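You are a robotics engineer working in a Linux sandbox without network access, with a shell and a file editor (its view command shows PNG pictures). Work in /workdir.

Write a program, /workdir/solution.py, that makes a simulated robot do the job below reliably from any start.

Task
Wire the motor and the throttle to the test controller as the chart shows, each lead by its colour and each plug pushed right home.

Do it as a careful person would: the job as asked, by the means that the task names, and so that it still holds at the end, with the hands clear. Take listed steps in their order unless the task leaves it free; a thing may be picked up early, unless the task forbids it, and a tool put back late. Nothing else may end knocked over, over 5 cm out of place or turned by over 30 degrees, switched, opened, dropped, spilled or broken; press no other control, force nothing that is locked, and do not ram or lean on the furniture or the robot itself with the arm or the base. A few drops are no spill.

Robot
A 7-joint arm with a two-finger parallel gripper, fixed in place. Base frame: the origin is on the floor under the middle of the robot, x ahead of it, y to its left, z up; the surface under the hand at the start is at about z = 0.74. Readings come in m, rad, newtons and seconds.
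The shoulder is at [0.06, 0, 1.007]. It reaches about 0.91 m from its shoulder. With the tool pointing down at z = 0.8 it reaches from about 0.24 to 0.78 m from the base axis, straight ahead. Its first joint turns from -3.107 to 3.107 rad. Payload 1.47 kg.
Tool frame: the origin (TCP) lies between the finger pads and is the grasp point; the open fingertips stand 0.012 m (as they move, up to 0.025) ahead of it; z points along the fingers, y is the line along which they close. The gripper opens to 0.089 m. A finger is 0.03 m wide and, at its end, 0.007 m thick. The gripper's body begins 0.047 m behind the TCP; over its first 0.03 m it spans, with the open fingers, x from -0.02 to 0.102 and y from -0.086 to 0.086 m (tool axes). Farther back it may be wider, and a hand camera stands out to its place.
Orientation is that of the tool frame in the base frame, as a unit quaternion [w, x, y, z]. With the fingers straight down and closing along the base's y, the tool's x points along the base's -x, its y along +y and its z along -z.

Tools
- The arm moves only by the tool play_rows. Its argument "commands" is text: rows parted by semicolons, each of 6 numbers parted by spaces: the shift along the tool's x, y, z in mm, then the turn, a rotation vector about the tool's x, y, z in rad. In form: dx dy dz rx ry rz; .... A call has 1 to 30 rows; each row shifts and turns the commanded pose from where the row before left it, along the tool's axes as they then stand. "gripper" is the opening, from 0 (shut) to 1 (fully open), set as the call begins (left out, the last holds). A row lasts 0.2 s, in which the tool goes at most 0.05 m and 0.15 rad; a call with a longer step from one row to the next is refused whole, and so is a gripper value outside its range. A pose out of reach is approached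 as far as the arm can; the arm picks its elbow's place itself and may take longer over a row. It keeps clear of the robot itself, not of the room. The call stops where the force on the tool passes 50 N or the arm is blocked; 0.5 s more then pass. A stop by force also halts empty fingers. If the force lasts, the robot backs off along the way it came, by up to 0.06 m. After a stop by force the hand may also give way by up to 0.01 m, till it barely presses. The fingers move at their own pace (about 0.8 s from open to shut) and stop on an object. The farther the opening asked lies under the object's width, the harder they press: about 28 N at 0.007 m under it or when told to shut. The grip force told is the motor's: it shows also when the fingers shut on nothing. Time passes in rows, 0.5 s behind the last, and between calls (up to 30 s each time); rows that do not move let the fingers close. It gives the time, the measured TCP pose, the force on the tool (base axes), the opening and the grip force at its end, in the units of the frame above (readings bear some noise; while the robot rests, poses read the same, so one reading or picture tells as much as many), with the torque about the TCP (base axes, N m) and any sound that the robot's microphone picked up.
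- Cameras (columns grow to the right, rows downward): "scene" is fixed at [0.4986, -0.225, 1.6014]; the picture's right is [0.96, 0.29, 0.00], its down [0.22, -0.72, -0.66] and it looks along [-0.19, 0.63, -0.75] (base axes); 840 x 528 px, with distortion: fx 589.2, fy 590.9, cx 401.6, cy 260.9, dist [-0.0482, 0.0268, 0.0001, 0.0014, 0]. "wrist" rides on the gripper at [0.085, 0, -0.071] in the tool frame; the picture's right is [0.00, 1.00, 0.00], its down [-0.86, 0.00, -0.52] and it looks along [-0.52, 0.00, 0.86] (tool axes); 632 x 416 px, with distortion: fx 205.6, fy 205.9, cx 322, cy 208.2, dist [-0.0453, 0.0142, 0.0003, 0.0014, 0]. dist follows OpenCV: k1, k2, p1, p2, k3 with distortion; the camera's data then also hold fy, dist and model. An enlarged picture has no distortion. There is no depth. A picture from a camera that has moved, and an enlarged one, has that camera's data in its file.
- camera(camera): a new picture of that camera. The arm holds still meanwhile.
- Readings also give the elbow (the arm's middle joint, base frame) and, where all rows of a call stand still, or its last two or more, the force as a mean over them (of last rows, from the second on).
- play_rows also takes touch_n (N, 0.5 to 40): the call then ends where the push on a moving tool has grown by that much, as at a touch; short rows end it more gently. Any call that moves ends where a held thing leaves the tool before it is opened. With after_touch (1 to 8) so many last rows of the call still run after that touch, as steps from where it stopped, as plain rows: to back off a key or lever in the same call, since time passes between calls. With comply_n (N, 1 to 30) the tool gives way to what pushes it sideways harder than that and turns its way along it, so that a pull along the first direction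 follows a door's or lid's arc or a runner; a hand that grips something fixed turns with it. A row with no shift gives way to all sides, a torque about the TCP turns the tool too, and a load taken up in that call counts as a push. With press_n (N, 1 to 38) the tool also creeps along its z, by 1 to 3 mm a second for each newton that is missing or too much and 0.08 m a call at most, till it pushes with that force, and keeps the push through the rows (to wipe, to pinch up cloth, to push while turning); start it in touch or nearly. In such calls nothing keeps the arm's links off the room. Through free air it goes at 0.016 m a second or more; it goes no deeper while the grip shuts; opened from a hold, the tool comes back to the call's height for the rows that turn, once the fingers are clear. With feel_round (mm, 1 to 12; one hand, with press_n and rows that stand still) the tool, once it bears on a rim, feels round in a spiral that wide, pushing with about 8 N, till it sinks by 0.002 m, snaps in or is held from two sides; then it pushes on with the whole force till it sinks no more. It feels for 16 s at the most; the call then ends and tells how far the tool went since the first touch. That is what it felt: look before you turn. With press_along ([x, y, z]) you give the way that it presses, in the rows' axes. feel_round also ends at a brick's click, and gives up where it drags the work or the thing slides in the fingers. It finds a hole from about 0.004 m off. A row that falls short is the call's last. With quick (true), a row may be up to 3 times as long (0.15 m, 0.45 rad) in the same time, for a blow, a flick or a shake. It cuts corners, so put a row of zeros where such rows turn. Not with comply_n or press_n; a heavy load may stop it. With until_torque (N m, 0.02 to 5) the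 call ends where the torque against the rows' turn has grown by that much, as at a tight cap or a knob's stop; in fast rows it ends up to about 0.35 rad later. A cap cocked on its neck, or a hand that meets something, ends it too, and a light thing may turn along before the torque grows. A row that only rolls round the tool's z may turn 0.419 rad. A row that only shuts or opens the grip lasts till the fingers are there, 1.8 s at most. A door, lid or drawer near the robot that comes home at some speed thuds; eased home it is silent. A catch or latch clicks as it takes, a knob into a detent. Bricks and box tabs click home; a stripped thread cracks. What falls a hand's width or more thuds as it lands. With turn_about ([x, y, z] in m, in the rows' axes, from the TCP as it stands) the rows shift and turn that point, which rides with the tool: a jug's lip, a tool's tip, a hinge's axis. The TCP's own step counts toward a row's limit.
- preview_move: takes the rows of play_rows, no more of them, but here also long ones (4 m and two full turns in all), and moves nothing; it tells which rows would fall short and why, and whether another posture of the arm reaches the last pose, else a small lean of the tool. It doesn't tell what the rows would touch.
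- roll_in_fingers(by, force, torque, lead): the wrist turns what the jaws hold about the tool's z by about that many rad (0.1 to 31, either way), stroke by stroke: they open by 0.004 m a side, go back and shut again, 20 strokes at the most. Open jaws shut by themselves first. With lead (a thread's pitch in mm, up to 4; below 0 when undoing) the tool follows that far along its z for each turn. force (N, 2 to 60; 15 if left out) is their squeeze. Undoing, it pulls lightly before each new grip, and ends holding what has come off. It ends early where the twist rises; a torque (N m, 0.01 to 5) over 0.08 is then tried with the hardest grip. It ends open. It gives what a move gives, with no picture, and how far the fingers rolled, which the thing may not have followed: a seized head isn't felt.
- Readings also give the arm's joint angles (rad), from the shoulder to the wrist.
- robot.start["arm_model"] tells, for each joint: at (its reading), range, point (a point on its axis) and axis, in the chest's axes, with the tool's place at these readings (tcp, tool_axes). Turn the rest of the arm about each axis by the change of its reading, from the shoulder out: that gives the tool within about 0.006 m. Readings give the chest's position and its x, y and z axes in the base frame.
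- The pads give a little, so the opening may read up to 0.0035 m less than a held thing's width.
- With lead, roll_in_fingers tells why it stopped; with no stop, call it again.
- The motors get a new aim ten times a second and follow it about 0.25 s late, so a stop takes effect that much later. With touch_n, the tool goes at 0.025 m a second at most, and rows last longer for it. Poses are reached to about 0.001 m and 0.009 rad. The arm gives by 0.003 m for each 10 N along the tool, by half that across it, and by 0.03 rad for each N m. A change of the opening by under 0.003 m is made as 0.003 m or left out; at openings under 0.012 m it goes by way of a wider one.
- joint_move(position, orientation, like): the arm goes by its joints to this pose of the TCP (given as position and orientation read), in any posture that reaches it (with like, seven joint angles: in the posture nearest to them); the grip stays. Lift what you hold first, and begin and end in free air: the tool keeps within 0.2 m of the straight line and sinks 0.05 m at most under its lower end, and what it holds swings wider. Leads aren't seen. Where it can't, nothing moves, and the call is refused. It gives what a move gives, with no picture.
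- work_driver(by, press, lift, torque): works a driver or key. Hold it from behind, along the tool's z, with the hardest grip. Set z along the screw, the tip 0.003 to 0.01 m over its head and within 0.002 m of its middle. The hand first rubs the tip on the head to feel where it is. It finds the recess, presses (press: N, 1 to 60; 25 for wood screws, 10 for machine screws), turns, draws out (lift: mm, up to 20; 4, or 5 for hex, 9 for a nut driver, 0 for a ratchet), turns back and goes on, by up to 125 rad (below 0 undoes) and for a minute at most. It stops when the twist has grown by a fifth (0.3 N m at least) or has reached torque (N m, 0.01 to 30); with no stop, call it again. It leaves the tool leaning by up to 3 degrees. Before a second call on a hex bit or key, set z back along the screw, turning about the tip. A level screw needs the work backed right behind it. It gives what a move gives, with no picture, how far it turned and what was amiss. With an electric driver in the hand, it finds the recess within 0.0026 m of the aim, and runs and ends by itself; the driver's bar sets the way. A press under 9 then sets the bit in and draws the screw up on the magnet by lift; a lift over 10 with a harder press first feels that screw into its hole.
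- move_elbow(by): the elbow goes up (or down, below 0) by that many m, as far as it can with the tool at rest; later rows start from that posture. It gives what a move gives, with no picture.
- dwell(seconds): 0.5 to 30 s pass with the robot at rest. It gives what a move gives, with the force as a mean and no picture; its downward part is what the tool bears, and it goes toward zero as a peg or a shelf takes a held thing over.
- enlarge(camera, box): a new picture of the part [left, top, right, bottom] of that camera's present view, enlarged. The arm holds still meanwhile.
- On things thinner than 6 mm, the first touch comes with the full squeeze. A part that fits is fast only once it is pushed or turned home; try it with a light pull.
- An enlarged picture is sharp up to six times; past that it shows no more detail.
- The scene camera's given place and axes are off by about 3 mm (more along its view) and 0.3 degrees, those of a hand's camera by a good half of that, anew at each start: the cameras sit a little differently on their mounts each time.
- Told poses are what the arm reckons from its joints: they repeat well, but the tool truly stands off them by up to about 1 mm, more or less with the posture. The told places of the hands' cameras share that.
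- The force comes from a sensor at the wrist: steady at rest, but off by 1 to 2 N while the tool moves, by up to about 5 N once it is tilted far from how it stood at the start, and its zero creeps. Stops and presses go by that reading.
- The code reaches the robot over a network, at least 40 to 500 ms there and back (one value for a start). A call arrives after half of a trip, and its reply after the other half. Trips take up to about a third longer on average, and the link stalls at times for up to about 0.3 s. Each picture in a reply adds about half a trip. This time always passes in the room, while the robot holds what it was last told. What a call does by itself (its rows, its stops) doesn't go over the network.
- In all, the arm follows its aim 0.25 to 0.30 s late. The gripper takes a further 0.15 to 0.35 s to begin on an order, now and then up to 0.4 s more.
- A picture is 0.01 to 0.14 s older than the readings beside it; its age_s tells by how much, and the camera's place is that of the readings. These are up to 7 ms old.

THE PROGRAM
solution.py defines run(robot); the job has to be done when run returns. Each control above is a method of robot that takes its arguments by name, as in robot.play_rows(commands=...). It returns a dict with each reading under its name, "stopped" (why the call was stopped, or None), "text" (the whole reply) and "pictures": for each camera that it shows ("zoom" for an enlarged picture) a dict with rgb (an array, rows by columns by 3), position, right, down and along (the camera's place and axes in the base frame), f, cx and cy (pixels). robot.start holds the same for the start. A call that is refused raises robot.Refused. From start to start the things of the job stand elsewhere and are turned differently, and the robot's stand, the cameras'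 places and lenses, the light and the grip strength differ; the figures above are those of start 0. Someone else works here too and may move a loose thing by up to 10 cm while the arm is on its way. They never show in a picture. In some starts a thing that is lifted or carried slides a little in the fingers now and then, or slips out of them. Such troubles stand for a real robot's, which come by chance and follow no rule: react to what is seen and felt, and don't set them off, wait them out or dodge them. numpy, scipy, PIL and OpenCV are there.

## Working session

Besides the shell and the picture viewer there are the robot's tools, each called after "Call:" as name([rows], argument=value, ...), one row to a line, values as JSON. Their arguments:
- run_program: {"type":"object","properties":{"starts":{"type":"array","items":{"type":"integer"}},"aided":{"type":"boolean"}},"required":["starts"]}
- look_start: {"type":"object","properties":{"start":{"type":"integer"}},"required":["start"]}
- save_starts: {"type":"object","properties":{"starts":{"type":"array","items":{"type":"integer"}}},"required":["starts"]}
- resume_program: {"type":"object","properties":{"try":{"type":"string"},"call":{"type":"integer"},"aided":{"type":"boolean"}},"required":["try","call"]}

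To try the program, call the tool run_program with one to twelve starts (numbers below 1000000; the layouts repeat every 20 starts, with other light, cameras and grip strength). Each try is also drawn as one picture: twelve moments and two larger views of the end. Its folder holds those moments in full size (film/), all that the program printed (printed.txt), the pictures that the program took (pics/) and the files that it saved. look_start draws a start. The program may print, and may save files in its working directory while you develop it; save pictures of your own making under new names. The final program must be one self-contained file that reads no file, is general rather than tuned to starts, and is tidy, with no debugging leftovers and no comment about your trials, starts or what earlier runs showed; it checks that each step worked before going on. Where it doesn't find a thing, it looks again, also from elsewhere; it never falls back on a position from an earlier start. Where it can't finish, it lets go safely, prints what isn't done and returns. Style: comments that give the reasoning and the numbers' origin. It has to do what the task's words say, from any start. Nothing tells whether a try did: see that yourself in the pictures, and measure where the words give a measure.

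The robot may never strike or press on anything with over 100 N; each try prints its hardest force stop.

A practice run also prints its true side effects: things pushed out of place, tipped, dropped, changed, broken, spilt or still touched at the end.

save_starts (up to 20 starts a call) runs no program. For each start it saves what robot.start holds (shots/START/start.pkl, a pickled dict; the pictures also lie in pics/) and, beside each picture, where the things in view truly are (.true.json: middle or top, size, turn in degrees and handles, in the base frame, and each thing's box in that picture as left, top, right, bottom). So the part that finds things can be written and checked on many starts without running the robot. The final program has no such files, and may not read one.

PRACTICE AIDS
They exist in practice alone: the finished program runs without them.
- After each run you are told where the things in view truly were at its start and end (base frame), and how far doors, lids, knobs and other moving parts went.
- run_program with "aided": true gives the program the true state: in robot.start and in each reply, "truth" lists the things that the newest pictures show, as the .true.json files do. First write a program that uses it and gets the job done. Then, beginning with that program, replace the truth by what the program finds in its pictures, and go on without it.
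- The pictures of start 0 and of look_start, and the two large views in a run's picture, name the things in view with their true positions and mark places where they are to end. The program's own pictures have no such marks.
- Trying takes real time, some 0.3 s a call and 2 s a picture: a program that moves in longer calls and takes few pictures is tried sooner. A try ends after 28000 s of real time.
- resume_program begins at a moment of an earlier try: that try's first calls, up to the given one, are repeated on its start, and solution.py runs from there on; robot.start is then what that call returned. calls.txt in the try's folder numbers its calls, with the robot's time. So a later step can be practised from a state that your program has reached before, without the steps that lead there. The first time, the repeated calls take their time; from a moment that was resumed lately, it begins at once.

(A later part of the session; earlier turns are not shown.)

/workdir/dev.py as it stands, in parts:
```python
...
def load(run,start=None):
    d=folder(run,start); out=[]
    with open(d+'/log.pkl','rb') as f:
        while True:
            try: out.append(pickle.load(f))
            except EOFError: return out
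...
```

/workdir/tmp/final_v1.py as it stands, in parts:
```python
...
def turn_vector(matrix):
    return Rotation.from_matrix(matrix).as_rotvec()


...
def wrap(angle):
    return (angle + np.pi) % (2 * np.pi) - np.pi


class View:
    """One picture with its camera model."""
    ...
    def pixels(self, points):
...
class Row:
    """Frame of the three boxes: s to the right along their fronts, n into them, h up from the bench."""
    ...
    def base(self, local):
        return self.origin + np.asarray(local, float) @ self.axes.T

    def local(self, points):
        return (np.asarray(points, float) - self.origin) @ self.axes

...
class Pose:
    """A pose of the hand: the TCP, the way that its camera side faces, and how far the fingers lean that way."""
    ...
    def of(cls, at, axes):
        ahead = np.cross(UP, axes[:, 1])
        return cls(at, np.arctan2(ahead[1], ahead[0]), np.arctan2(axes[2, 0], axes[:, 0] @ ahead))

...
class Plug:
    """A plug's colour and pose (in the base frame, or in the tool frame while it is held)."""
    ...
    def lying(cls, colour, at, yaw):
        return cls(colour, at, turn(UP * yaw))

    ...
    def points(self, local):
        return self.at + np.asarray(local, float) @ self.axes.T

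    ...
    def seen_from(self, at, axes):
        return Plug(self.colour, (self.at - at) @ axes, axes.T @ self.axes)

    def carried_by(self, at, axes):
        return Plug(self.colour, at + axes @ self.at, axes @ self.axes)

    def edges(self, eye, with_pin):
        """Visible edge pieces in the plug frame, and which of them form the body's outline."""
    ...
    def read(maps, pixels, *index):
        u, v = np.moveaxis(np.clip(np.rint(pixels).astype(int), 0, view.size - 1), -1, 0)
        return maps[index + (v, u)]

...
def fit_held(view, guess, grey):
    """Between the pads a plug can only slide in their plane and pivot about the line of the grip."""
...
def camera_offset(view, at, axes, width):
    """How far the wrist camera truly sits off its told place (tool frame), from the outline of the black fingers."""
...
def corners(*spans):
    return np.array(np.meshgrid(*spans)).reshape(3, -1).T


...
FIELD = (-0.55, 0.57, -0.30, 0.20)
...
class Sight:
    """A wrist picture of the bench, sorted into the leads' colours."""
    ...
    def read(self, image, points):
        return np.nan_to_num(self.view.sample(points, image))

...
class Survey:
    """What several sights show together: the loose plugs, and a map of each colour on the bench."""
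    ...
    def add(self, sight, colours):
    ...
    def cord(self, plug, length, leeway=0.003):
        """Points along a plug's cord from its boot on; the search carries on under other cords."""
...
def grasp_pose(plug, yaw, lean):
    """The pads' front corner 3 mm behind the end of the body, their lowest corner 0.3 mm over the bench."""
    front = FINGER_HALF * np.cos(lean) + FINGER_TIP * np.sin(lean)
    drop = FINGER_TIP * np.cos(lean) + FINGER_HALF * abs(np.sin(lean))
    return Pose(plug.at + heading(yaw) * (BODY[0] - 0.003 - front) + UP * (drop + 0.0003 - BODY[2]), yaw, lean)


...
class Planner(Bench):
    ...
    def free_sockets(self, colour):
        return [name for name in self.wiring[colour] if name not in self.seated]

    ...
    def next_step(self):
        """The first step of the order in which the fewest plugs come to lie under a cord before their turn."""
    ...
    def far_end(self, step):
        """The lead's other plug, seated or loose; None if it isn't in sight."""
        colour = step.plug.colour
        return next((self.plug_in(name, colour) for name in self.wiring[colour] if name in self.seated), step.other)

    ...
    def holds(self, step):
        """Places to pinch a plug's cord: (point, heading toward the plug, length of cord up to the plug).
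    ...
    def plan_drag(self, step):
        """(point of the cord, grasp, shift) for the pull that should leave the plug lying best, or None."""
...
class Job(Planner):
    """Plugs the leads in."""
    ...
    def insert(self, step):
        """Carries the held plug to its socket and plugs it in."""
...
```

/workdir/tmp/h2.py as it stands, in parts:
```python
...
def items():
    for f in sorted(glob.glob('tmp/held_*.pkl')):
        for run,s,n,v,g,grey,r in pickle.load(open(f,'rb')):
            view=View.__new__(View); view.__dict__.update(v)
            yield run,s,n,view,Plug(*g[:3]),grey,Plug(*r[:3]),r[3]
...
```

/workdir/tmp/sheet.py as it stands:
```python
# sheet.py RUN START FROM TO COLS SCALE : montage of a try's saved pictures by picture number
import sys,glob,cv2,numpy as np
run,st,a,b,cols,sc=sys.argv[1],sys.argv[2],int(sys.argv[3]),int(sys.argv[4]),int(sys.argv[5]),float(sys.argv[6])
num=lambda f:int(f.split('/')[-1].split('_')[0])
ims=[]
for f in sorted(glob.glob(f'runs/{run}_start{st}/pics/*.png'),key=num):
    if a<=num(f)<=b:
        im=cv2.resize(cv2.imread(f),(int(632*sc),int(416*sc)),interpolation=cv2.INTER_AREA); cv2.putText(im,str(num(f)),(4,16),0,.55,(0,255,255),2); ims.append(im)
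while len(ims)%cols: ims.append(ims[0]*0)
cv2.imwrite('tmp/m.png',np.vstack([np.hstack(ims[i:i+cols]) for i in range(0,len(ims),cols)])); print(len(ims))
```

View /workdir/tmp/m.png

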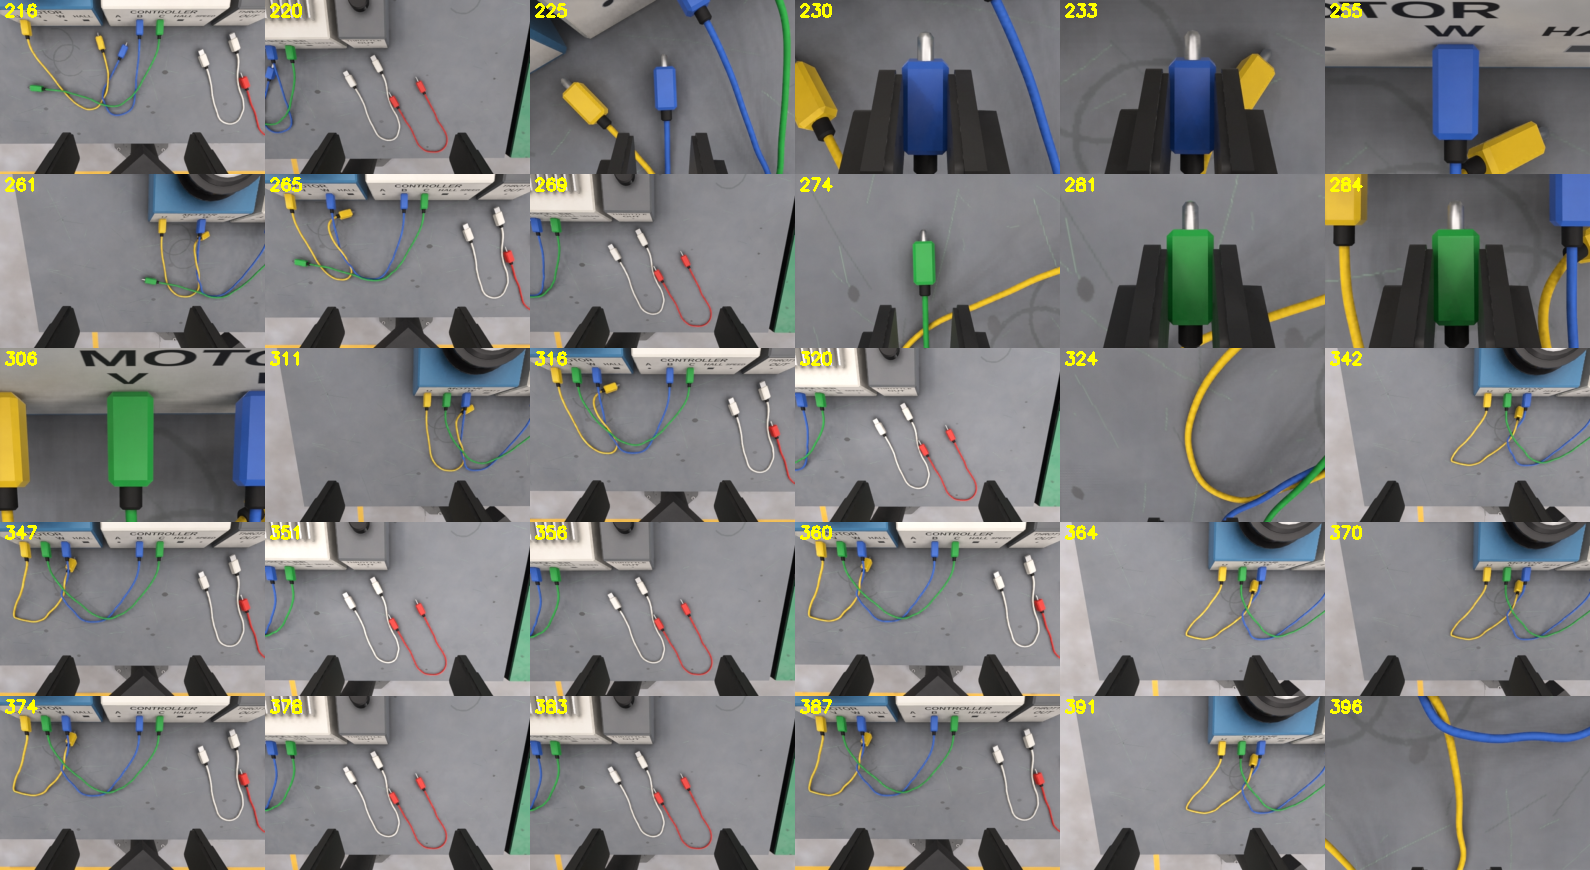

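```bash
cd /workdir; cat > tmp/rebuild.py <<'E'
# rebuild a survey of a final-build try from its saved pictures
import sys,glob,json,pickle,cv2,numpy as np,types,importlib.util
def module(path):
    ns=types.ModuleType('S'); ns.say=lambda *a:print('  say',*a); src=open(path).read().split('# ---- development logger')[0]; exec(compile(src,path,'exec'),ns.__dict__); return ns
class Re:
    def __init__(s,S,run,st,U,yaw=np.pi/4):
        s.S,s.d=S,f'runs/{run}_start{st}/pics/'
        rb=types.SimpleNamespace(start=pickle.load(open(f'shots/{st}/start.pkl','rb')))
        s.job=j=S.Job(rb); a=j.arm
        best=None
        for f in sorted(glob.glob(s.d+'0[0-3]*_zoom.png')):
            v=s.view(f)
            if v.f[0]>5.5*a.lens.f[0] and v.f[0]<6.5*a.lens.f[0]:
                s.pose(v); off,miss=S.camera_offset(v,a.at,a.axes,0.0302); best=off; print('eye',f,off,np.sort(miss)[18]); break
        a.eye_error=best
        row=S.Row([U[0],U[1],0.74],yaw); j.row=S.Row(row.base([0.233,0.0140,0]),yaw)
        j.wiring={'yellow':('U','A'),'green':('V','C'),'blue':('W','B'),'white':('motor HALL','HALL'),'red':('SPEED','OUT')}
    def view(s,f):
        if isinstance(f,int): f=s.d+'%03d_zoom.png'%f
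        j=json.load(open(f[:-4]+'.json')); j['rgb']=cv2.imread(f)[...,::-1].copy(); return s.S.View(j)
    def pose(s,v):
        a=s.job.arm; a.axes=v.axes@a.mount.T; a.at=v.at-a.axes@a.eye; a.pose=s.S.Pose.of(a.at,a.axes)
    def survey(s,nums,seated):
        j=s.job; S=s.S; j.seated={n:c for c,p in j.wiring.items() for n in p if n in seated}
        wanted={c:len(j.free_sockets(c)) for c in j.wiring if j.free_sockets(c)}
        j.seen=S.Survey(j.row)
        for k in nums:
            v=s.view(k); s.pose(v); v.at=v.at+j.arm.axes@j.arm.eye_error; j.arm.width=0.0888
            j.seen.add(S.Sight(v,j.row,j.arm,j.seated),wanted)
        return j
def draw(S,j,paths,box=(-0.42,0.15,-0.3,0.02),k=3):
    tint={'yellow':(0,220,255),'green':(0,200,0),'blue':(255,120,0),'white':(255,255,255),'red':(0,0,255)}
    im=np.clip(sum(j.seen.maps[c][...,None]*np.array(t) for c,t in tint.items())+40,0,255).astype(np.uint8)
    im=cv2.resize(im,None,fx=k,fy=k); px=lambda p:tuple(((j.row.local(p)[:2]-S.FIELD[::2])/S.Survey.CELL*k+k/2).astype(int).tolist())
    for path,col in paths:
        for p in path: cv2.circle(im,px(p),2,col,-1)
    a=((np.array(box[::2])-S.FIELD[::2])/S.Survey.CELL*k).astype(int); b=((np.array(box[1::2])-S.FIELD[::2])/S.Survey.CELL*k).astype(int)
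    return im[a[1]:b[1],a[0]:b[0]][::-1]
E
cat > tmp/r512.py <<'E'
import sys; sys.path.insert(0,'tmp')
from rebuild import *
S=module(sys.argv[1]); R=Re(S,'035',512,(0.208,0.634)); ims=[]
for nums in ((342,347,351),(356,360,364),(370,374,378),(383,387,391)):
    j=R.survey(nums,['U','V','W','B','C']); st=j.next_step(); p=st.plug
    print(nums,st.socket,j.row.local(p.at).round(3),round(np.degrees(S.wrap(p.yaw-j.row.yaw))),p.under,round(p.support,2))
    c1=j.seen.cord(p,0.33); c2=j.seen.cord(j.far_end(st),0.33,0.015); H=j.holds(st)
    print(' cords',len(c1),len(c2),'holds',[round(h[2],2) for h in H]); d=j.plan_drag(st)
    print(' drag',d and (j.row.local(d[0]).round(3),(d[2]@j.row.axes).round(3)))
    ims.append(draw(S,j,[(c1,(255,0,255)),(c2,(0,0,255)),(p.points(S.corners(np.linspace(-.023,.015,10),(0,),(0,))),(0,0,0))],(-0.36,0.0,-0.27,0.02)))
cv2.imwrite('tmp/m.png',np.vstack([np.hstack(ims[:2]),np.hstack(ims[2:])]))
E
python3 tmp/r512.py tmp/final_v1.py
```

```text
eye runs/035_start512/pics/011_zoom.png [ 0.00397072  0.00108362 -0.00054972] 3.230720902087198e-05
(342, 347, 351) A [-0.15  -0.033  0.007] -165 None 0.64
 cords 1 55 holds [0.25, 0.23, 0.22, 0.21, 0.2, 0.19, 0.17, 0.16, 0.15, 0.14, 0.13, 0.11, 0.1, 0.09, 0.08, 0.07, 0.05]
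 drag (array([-0.193, -0.131,  0.002]), array([-0.079, -0.062,  0.   ]))
(356, 360, 364) A [-0.149 -0.033  0.007] -168 None 0.66
 cords 1 55 holds [0.25, 0.23, 0.22, 0.21, 0.2, 0.19, 0.17, 0.16, 0.15, 0.14, 0.13, 0.11, 0.1, 0.09, 0.08, 0.07, 0.05]
 drag (array([-0.193, -0.13 ,  0.002]), array([-0.079, -0.062,  0.   ]))
(370, 374, 378) A [-0.149 -0.033  0.007] -171 None 0.63
 cords 1 27 holds [0.25, 0.23, 0.22]
 drag None
(383, 387, 391) A [-0.149 -0.039  0.007] -144 None 0.68
 cords 1 55 holds [0.25, 0.23, 0.22, 0.21, 0.2, 0.19, 0.17, 0.16, 0.15, 0.14, 0.13, 0.11, 0.1, 0.09, 0.08, 0.07, 0.05]
 drag (array([-0.193, -0.131,  0.002]), array([-0.079, -0.062,  0.   ]))
```

View /workdir/tmp/m.png

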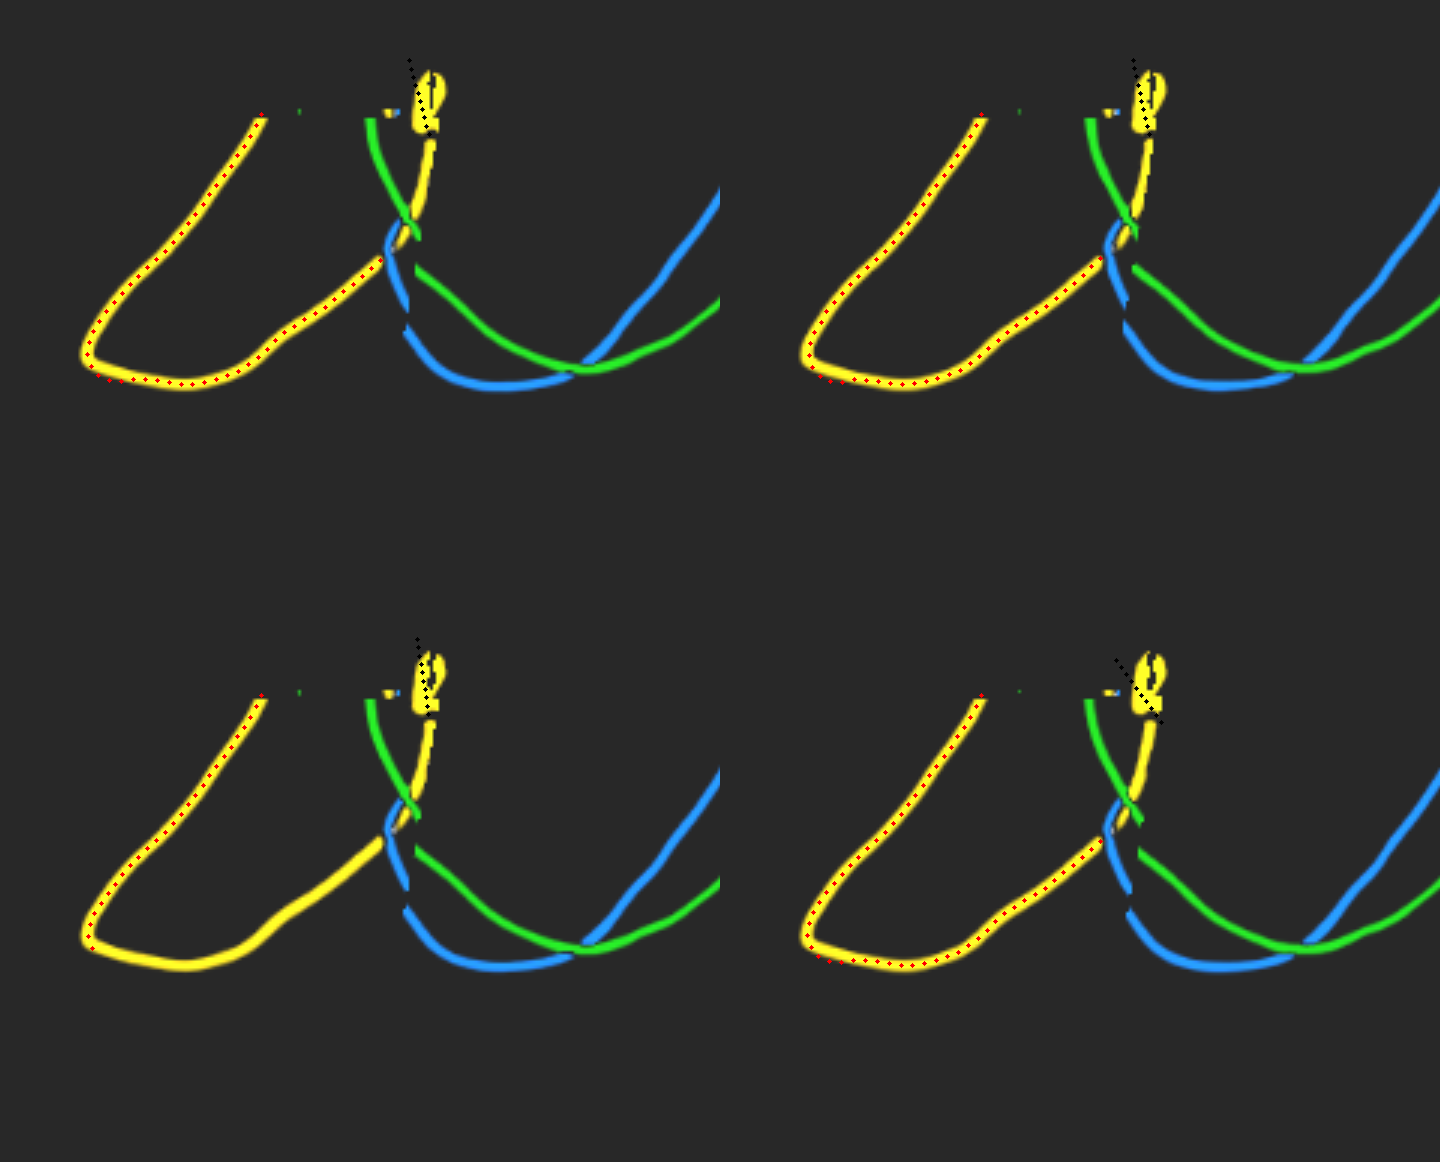

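```bash
cd /workdir; python3 tmp/sheet.py 035 517 150 460 8 0.32
```

```text
48
```

View /workdir/tmp/m.png

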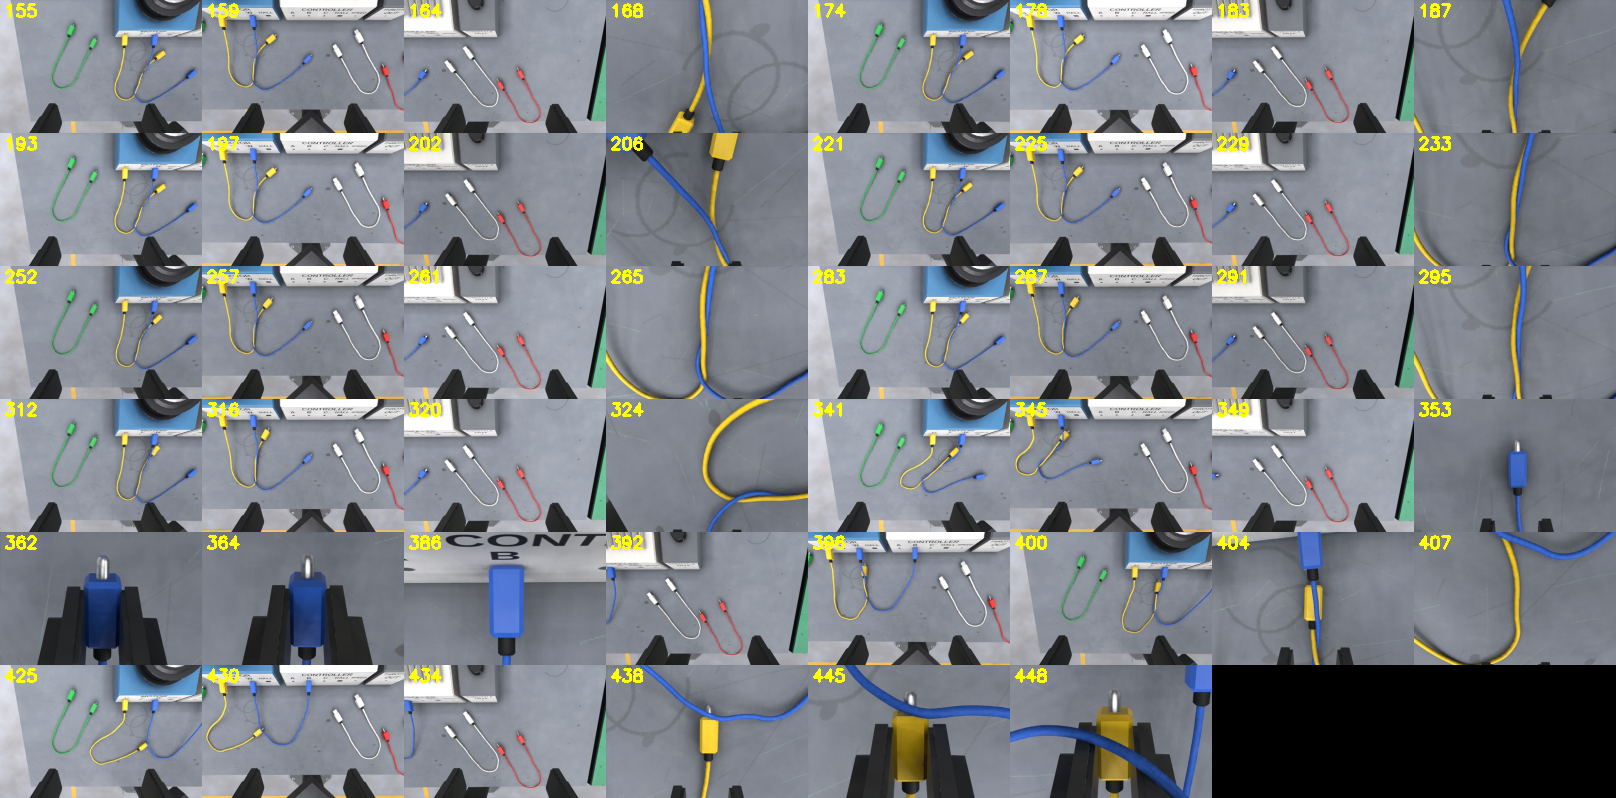

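```bash
cd /workdir; python3 tmp/sheet.py 035 520 330 640 8 0.32; cp tmp/m.png tmp/m1.png; python3 tmp/sheet.py 035 536 90 400 8 0.32
```

```text
48
48
```

View /workdir/tmp/m1.png

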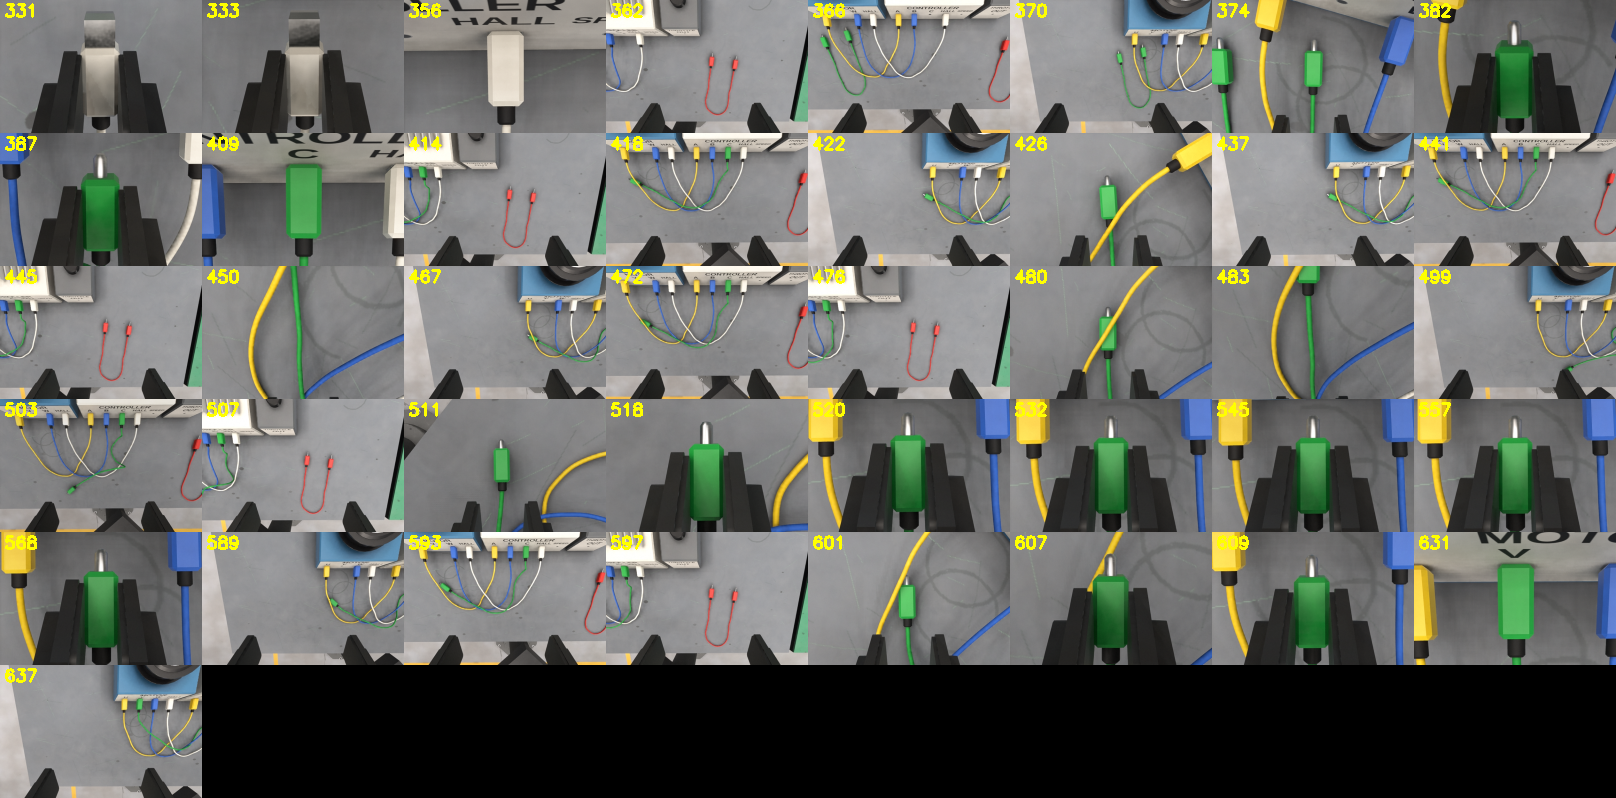

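View /workdir/tmp/m.png

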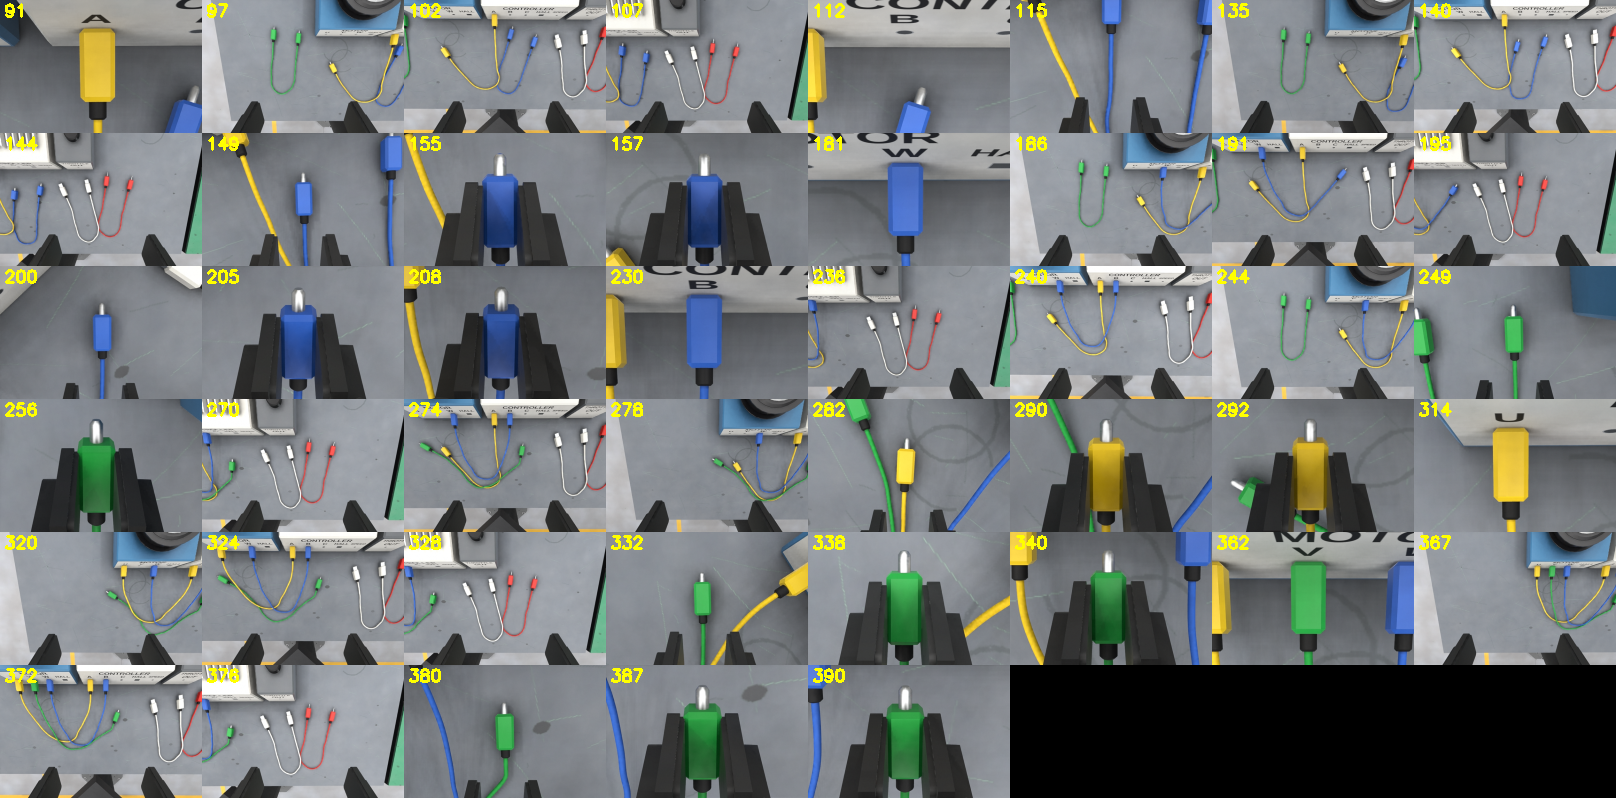

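```bash
cd /workdir; cat > tmp/r520.py <<'E'
import sys; sys.path.insert(0,'tmp')
from rebuild import *
S=module(sys.argv[1]); R=Re(S,'035',520,(0.173,0.669)); j=R.job; a=j.arm; ims=[]
j.grey=np.median(R.view(507).rgb.reshape(-1,3),0).astype(np.float32)
for k in (518,520,532,568,607,609):
    v=R.view(k); R.pose(v); v.at=v.at+a.axes@a.eye_error
    if k in (518,607):
        p=S.Plug.lying('green',[0,0,0],a.pose.yaw); g=S.grasp_pose(p,a.pose.yaw,a.pose.lean); held=p.seen_from(g.at,g.axes)
    guess=held.carried_by(a.at,a.axes); fit=S.fit_held(v,guess,j.grey); held=fit.seen_from(a.at,a.axes)
    print(k,round(np.degrees(a.pose.lean),1),(held.at*1000).round(1),np.degrees(S.turn_vector(guess.axes.T@fit.axes)).round(1),round(fit.support,2),round(fit.filled,2),j.row.local(fit.at).round(4))
    im=cv2.resize(v.rgb[...,::-1],None,fx=2,fy=2,interpolation=cv2.INTER_CUBIC); im=np.clip(im*1.4,0,255).astype(np.uint8); raw=im.copy()
    for e in v.pixels(fit.points(fit.edges(v.at,True)[0])): cv2.line(im,tuple((e[0]*2+.5).round().astype(int).tolist()),tuple((e[1]*2+.5).round().astype(int).tolist()),(0,0,255),1)
    u=int(v.pixels(fit.at)[0]*2); ims.append(np.vstack([raw[60:800,u-130:u+130],im[60:800,u-130:u+130]]))
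cv2.imwrite('tmp/m.png',np.hstack(ims))
E
python3 tmp/r520.py tmp/final_v1.py
```

```text
eye runs/035_start520/pics/011_zoom.png [0.00176185 0.0020281  0.00405924] 7.103787935542302e-05
518 28.6 [-5.7  0.  31.3] [-0.5  8.4  0.1] 0.52 1.0 [-0.1071 -0.2314  0.0565]
520 35.9 [-5.7 -0.1 31.3] [ 0.1 -0.2  0.8] 0.57 1.0 [-0.1891 -0.041   0.0628]
532 36.1 [-4.3 -0.  34.6] [-0.5 -8.1 -0.3] 0.54 1.0 [-0.1906 -0.0382  0.0623]
568 35.0 [-4.1  0.1 34.6] [-0.7 -0.5 -0.3] 0.55 1.0 [-0.1888 -0.0393  0.0615]
607 29.2 [ 0.2  0.  31. ] [ 0.3 -0.1 -0. ] 0.74 1.0 [-0.2024 -0.1053  0.0634]
609 29.0 [ 0.3  0.  30.8] [-0.1 -0.   0.2] 0.79 1.0 [-0.1902 -0.042   0.063 ]
```

View /workdir/tmp/m.png

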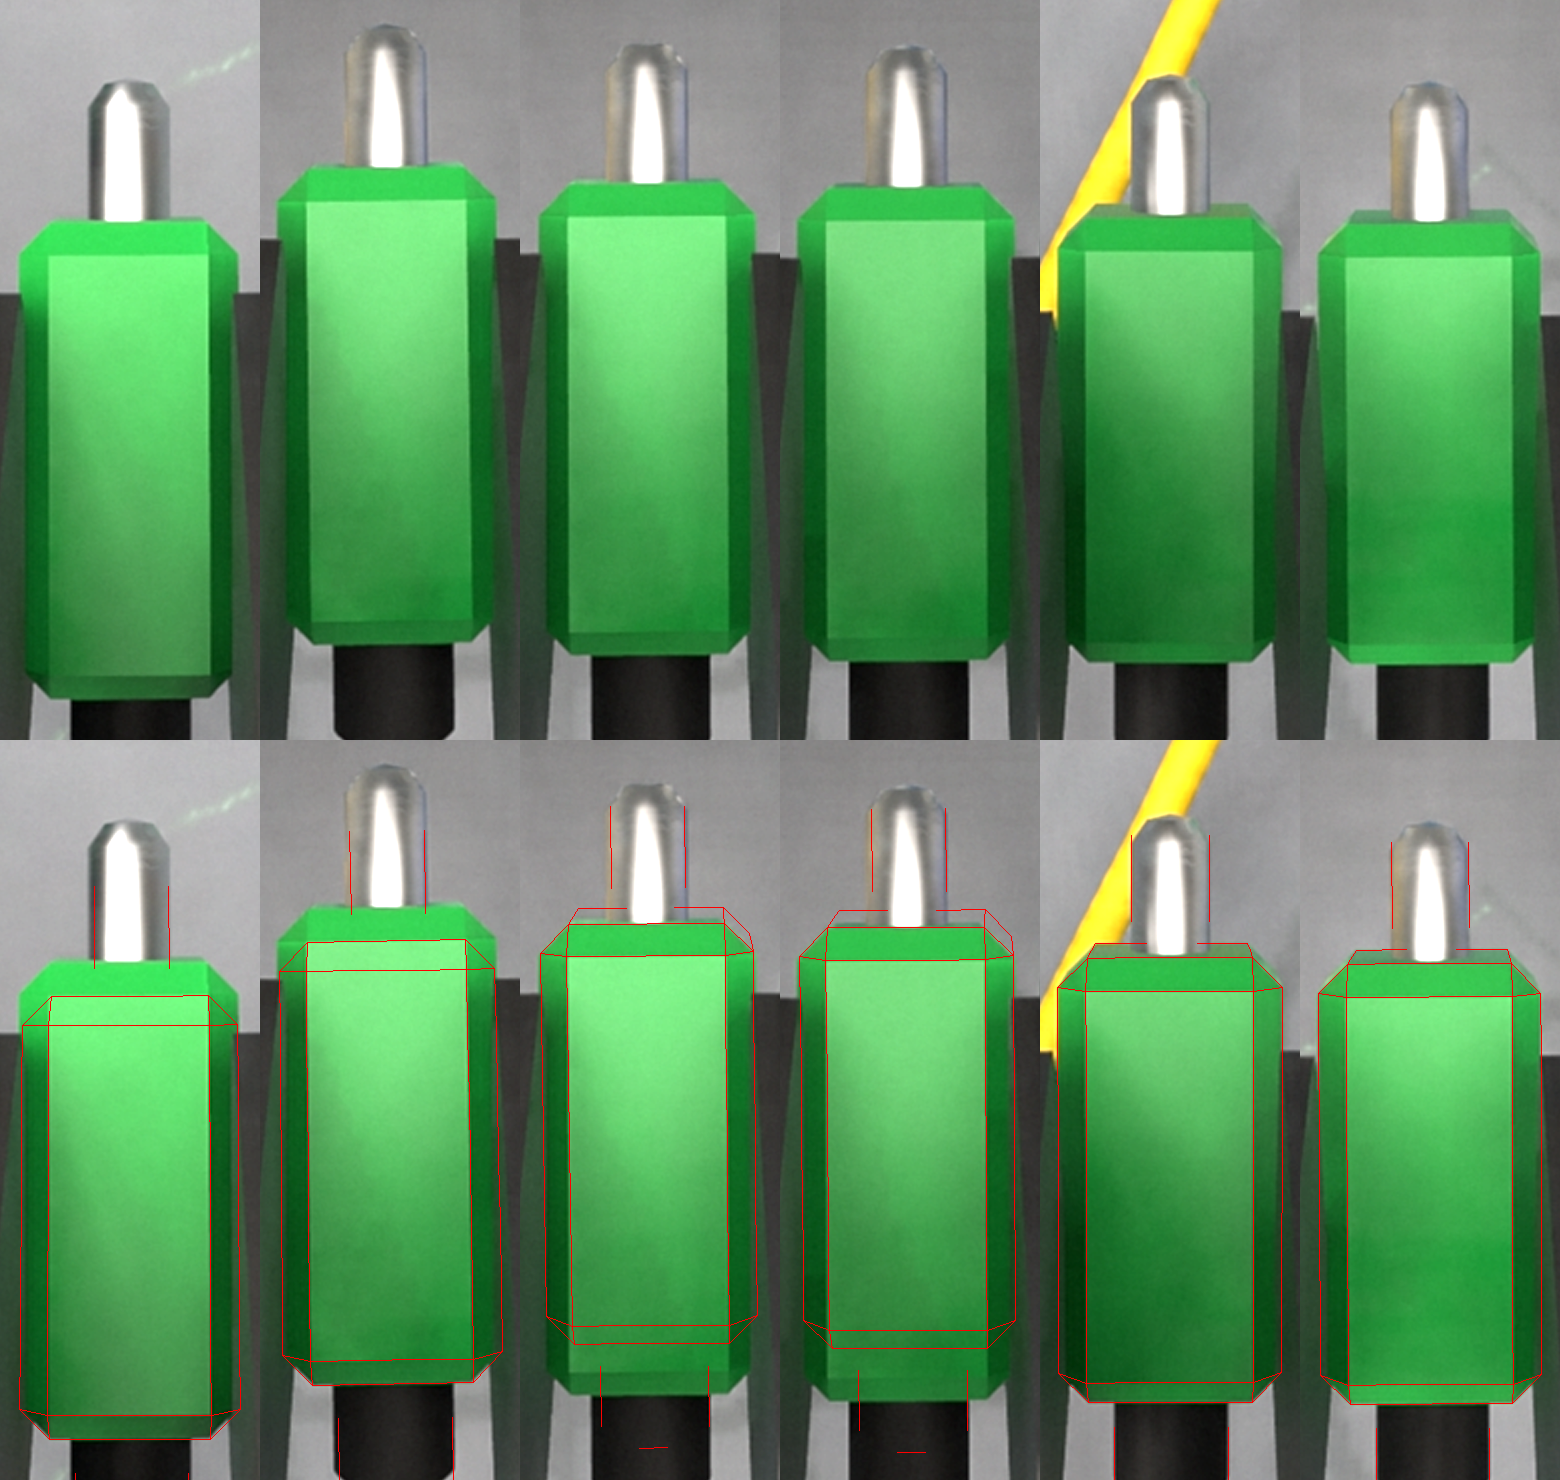

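```bash
cd /workdir; cp -r src tmp/src_v1; cat sub.py; ls src; sed -n 215,262p src/i_work.py; sed -n 322,365p src/i_work.py; cat src/z_log.py
```

```text
def sub(path, old, new):
    path='/workdir/src/'+path; s=open(path).read(); assert s.count(old)==1,(path,old,s.count(old)); open(path,'w').write(s.replace(old,new))
def cut(path, start, end, new):
    path='/workdir/src/'+path; s=open(path).read(); assert s.count(start)==1,(path,start,s.count(start)); a=s.index(start); b=s.index(end,a) if end else len(s); open(path,'w').write(s[:a]+new+s[b:])
a_core.py
b_fit.py
c_sockets.py
d_chart.py
e_room.py
f_sight.py
g_job.py
h_plan.py
i_work.py
z_log.py
            self.carry(before.shifted(-row.normal * 0.005), before)
            self.zero_force()
            if self.plug_home(socket, before.at):
                return
        raise Trouble("the %s plug doesn't go into %s" % (colour, socket))

    def plug_at(self, socket, colour):
        """The plug in a socket, as seen from straight above it; None if there is none."""
        guess = self.plug_in(socket, colour)
        self.station(SOCKETS[socket], -0.035, 0.19, 20, width=GRIP_OPENING)
        fit = fit_seated(self.arm.look(guess.at, 5), guess, self.grey)
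        say("seated", socket, (fit.seen_from(guess.at, guess.axes).at * 1000).round(1), round(fit.support, 2), round(fit.filled, 2))
        return Plug(colour, fit.at, guess.axes) if fit.support > 0.55 and fit.filled > 0.5 else None

    def push_again(self, plug, socket):
        """Takes a plug that stands out of its socket by its body and pushes it home, if need be from the start."""
        say("push home")
        grasp = self.direct_grasp(plug, socket)
        if grasp is None or self.descend(grasp, GRIP_OPENING) > 0.004:
            raise Trouble("something is in the way beside the plug in %s" % socket)
        self.zero_force()
        self.arm.grip(0)
        self.note_held(plug)
        if not self.plug_home(socket, self.arm.at):
            self.measure_held()
            self.insert(Step(plug, socket, None))

    def confirm(self, socket):
        """Looks at the plug in a socket, and pushes it again unless it sits flush.

        The look is good to about 0.7 mm. A plug that has been pushed a second time gets the benefit of the doubt.
        """
        colour = self.seated[socket]
        self.confirmed.discard(socket)
        for pushes in range(3):
            plug = self.plug_at(socket, colour)
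            if plug is None:
                del self.seated[socket]
                break
            if (self.plug_in(socket, colour).at - plug.at) @ self.row.normal < (0.0013 if pushes else 0.0009):
                return self.confirmed.add(socket)
            if pushes < 2:
                self.push_again(plug, socket)
        raise Trouble("the %s plug isn't home in %s" % (colour, socket))

    # ---- Clearing an awkward plug ----

    def lay_down(self, step):
        """Looks at each socket once more, since a later cord may have tugged at an earlier plug."""
        for socket in SOCKETS:
            self.confirm(socket)

    def prepare(self):
        self.find_boxes()
        self.calibrate()
        self.measure_sockets()
        self.wiring = self.read_wiring()

    def wire(self):
        """Returns once all ten plugs have been seen to be home."""
        # Ten plugs take ten rounds; the rest are for clearing awkward plugs and for second tries.
        for _ in range(60):
            wanted = {colour: len(self.free_sockets(colour)) for colour in self.wiring if self.free_sockets(colour)}
            socket = None
            try:
                self.let_go(ALOFT_H)
                if not wanted:
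                    return self.check_all()
                self.seen = self.survey(wanted)
                step = self.next_step()
                socket = step.socket
                self.work_on(step)
            except (Trouble, self.arm.robot.Refused) as trouble:
                print("Trying again: %s." % str(trouble)[:80])
                say("TROUBLE", trouble)
                self.failures[socket] += 1
        raise Trouble("too many steps have failed")


def run(robot):
    job = Job(robot)
    try:
        try:
            job.prepare()
            job.wire()
        finally:
            job.let_go(ALOFT_H)
        print("All ten plugs are home.")
    except (Trouble, robot.Refused) as trouble:
        print("Giving up: %s." % trouble)
        missing = [name for name in SOCKETS if name not in job.confirmed]
        print("Sockets not seen to be wired: %s." % (", ".join(missing) or "none"))

# ---- development logger ----
import pickle as _pk, time as _tm, traceback as _tb
class _Log:
    def __init__(s, r):
        s._r=r; s.start=r.start; s.Refused=r.Refused; s._f=open('out.txt','w'); s._p=open('log.pkl','wb'); s._n=0
        _pk.dump(('start',{},r.start),s._p)
    def __getattr__(s,name):
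        fn=getattr(s._r,name)
        def call(**kw):
            t=_tm.time()
            try: o=fn(**kw)
            except s.Refused as e:
                _pk.dump((name,kw,str(e)),s._p); print('REFUSED',name,e,file=s._f,flush=True); raise
            s._n+=1
            _pk.dump((name,kw,o),s._p); s._p.flush()
            k={a:(b if a!='commands' else '%d rows'%(b.count(';')+1)) for a,b in kw.items()}
            if 'position' in o and name not in ('camera','enlarge'):
                known=('time_s','position','orientation','wrist_force','torque','grip_width','grasp_force','joint','elbow','chest')
                extra=' | '.join(l for l in o['text'].split('\n') if not l.startswith(known))
                print('#%d t=%.1f %s p=%s F=%s T=%s w=%.4f g=%s J=%s %s (%.1fs)'%(s._n,o['time_s'],k,o['position'],o['wrist_force'],o['torque'],o['grip_width'],o['grasp_force'],[round(j,2) for j in o['joint angles']],extra,_tm.time()-t),file=s._f,flush=True)
            else: print('#%d %s %s %s'%(s._n,name,k,o['text'][:200] if name=='preview_move' else ''),file=s._f,flush=True)
            return o
        return call
_run=run
def run(robot):
    global say
    L=_Log(robot)
    def say(*a): print('   >',*a,file=L._f,flush=True)
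    try: _run(L)
    except Exception: print(_tb.format_exc()); print(_tb.format_exc(),file=L._f,flush=True)
```

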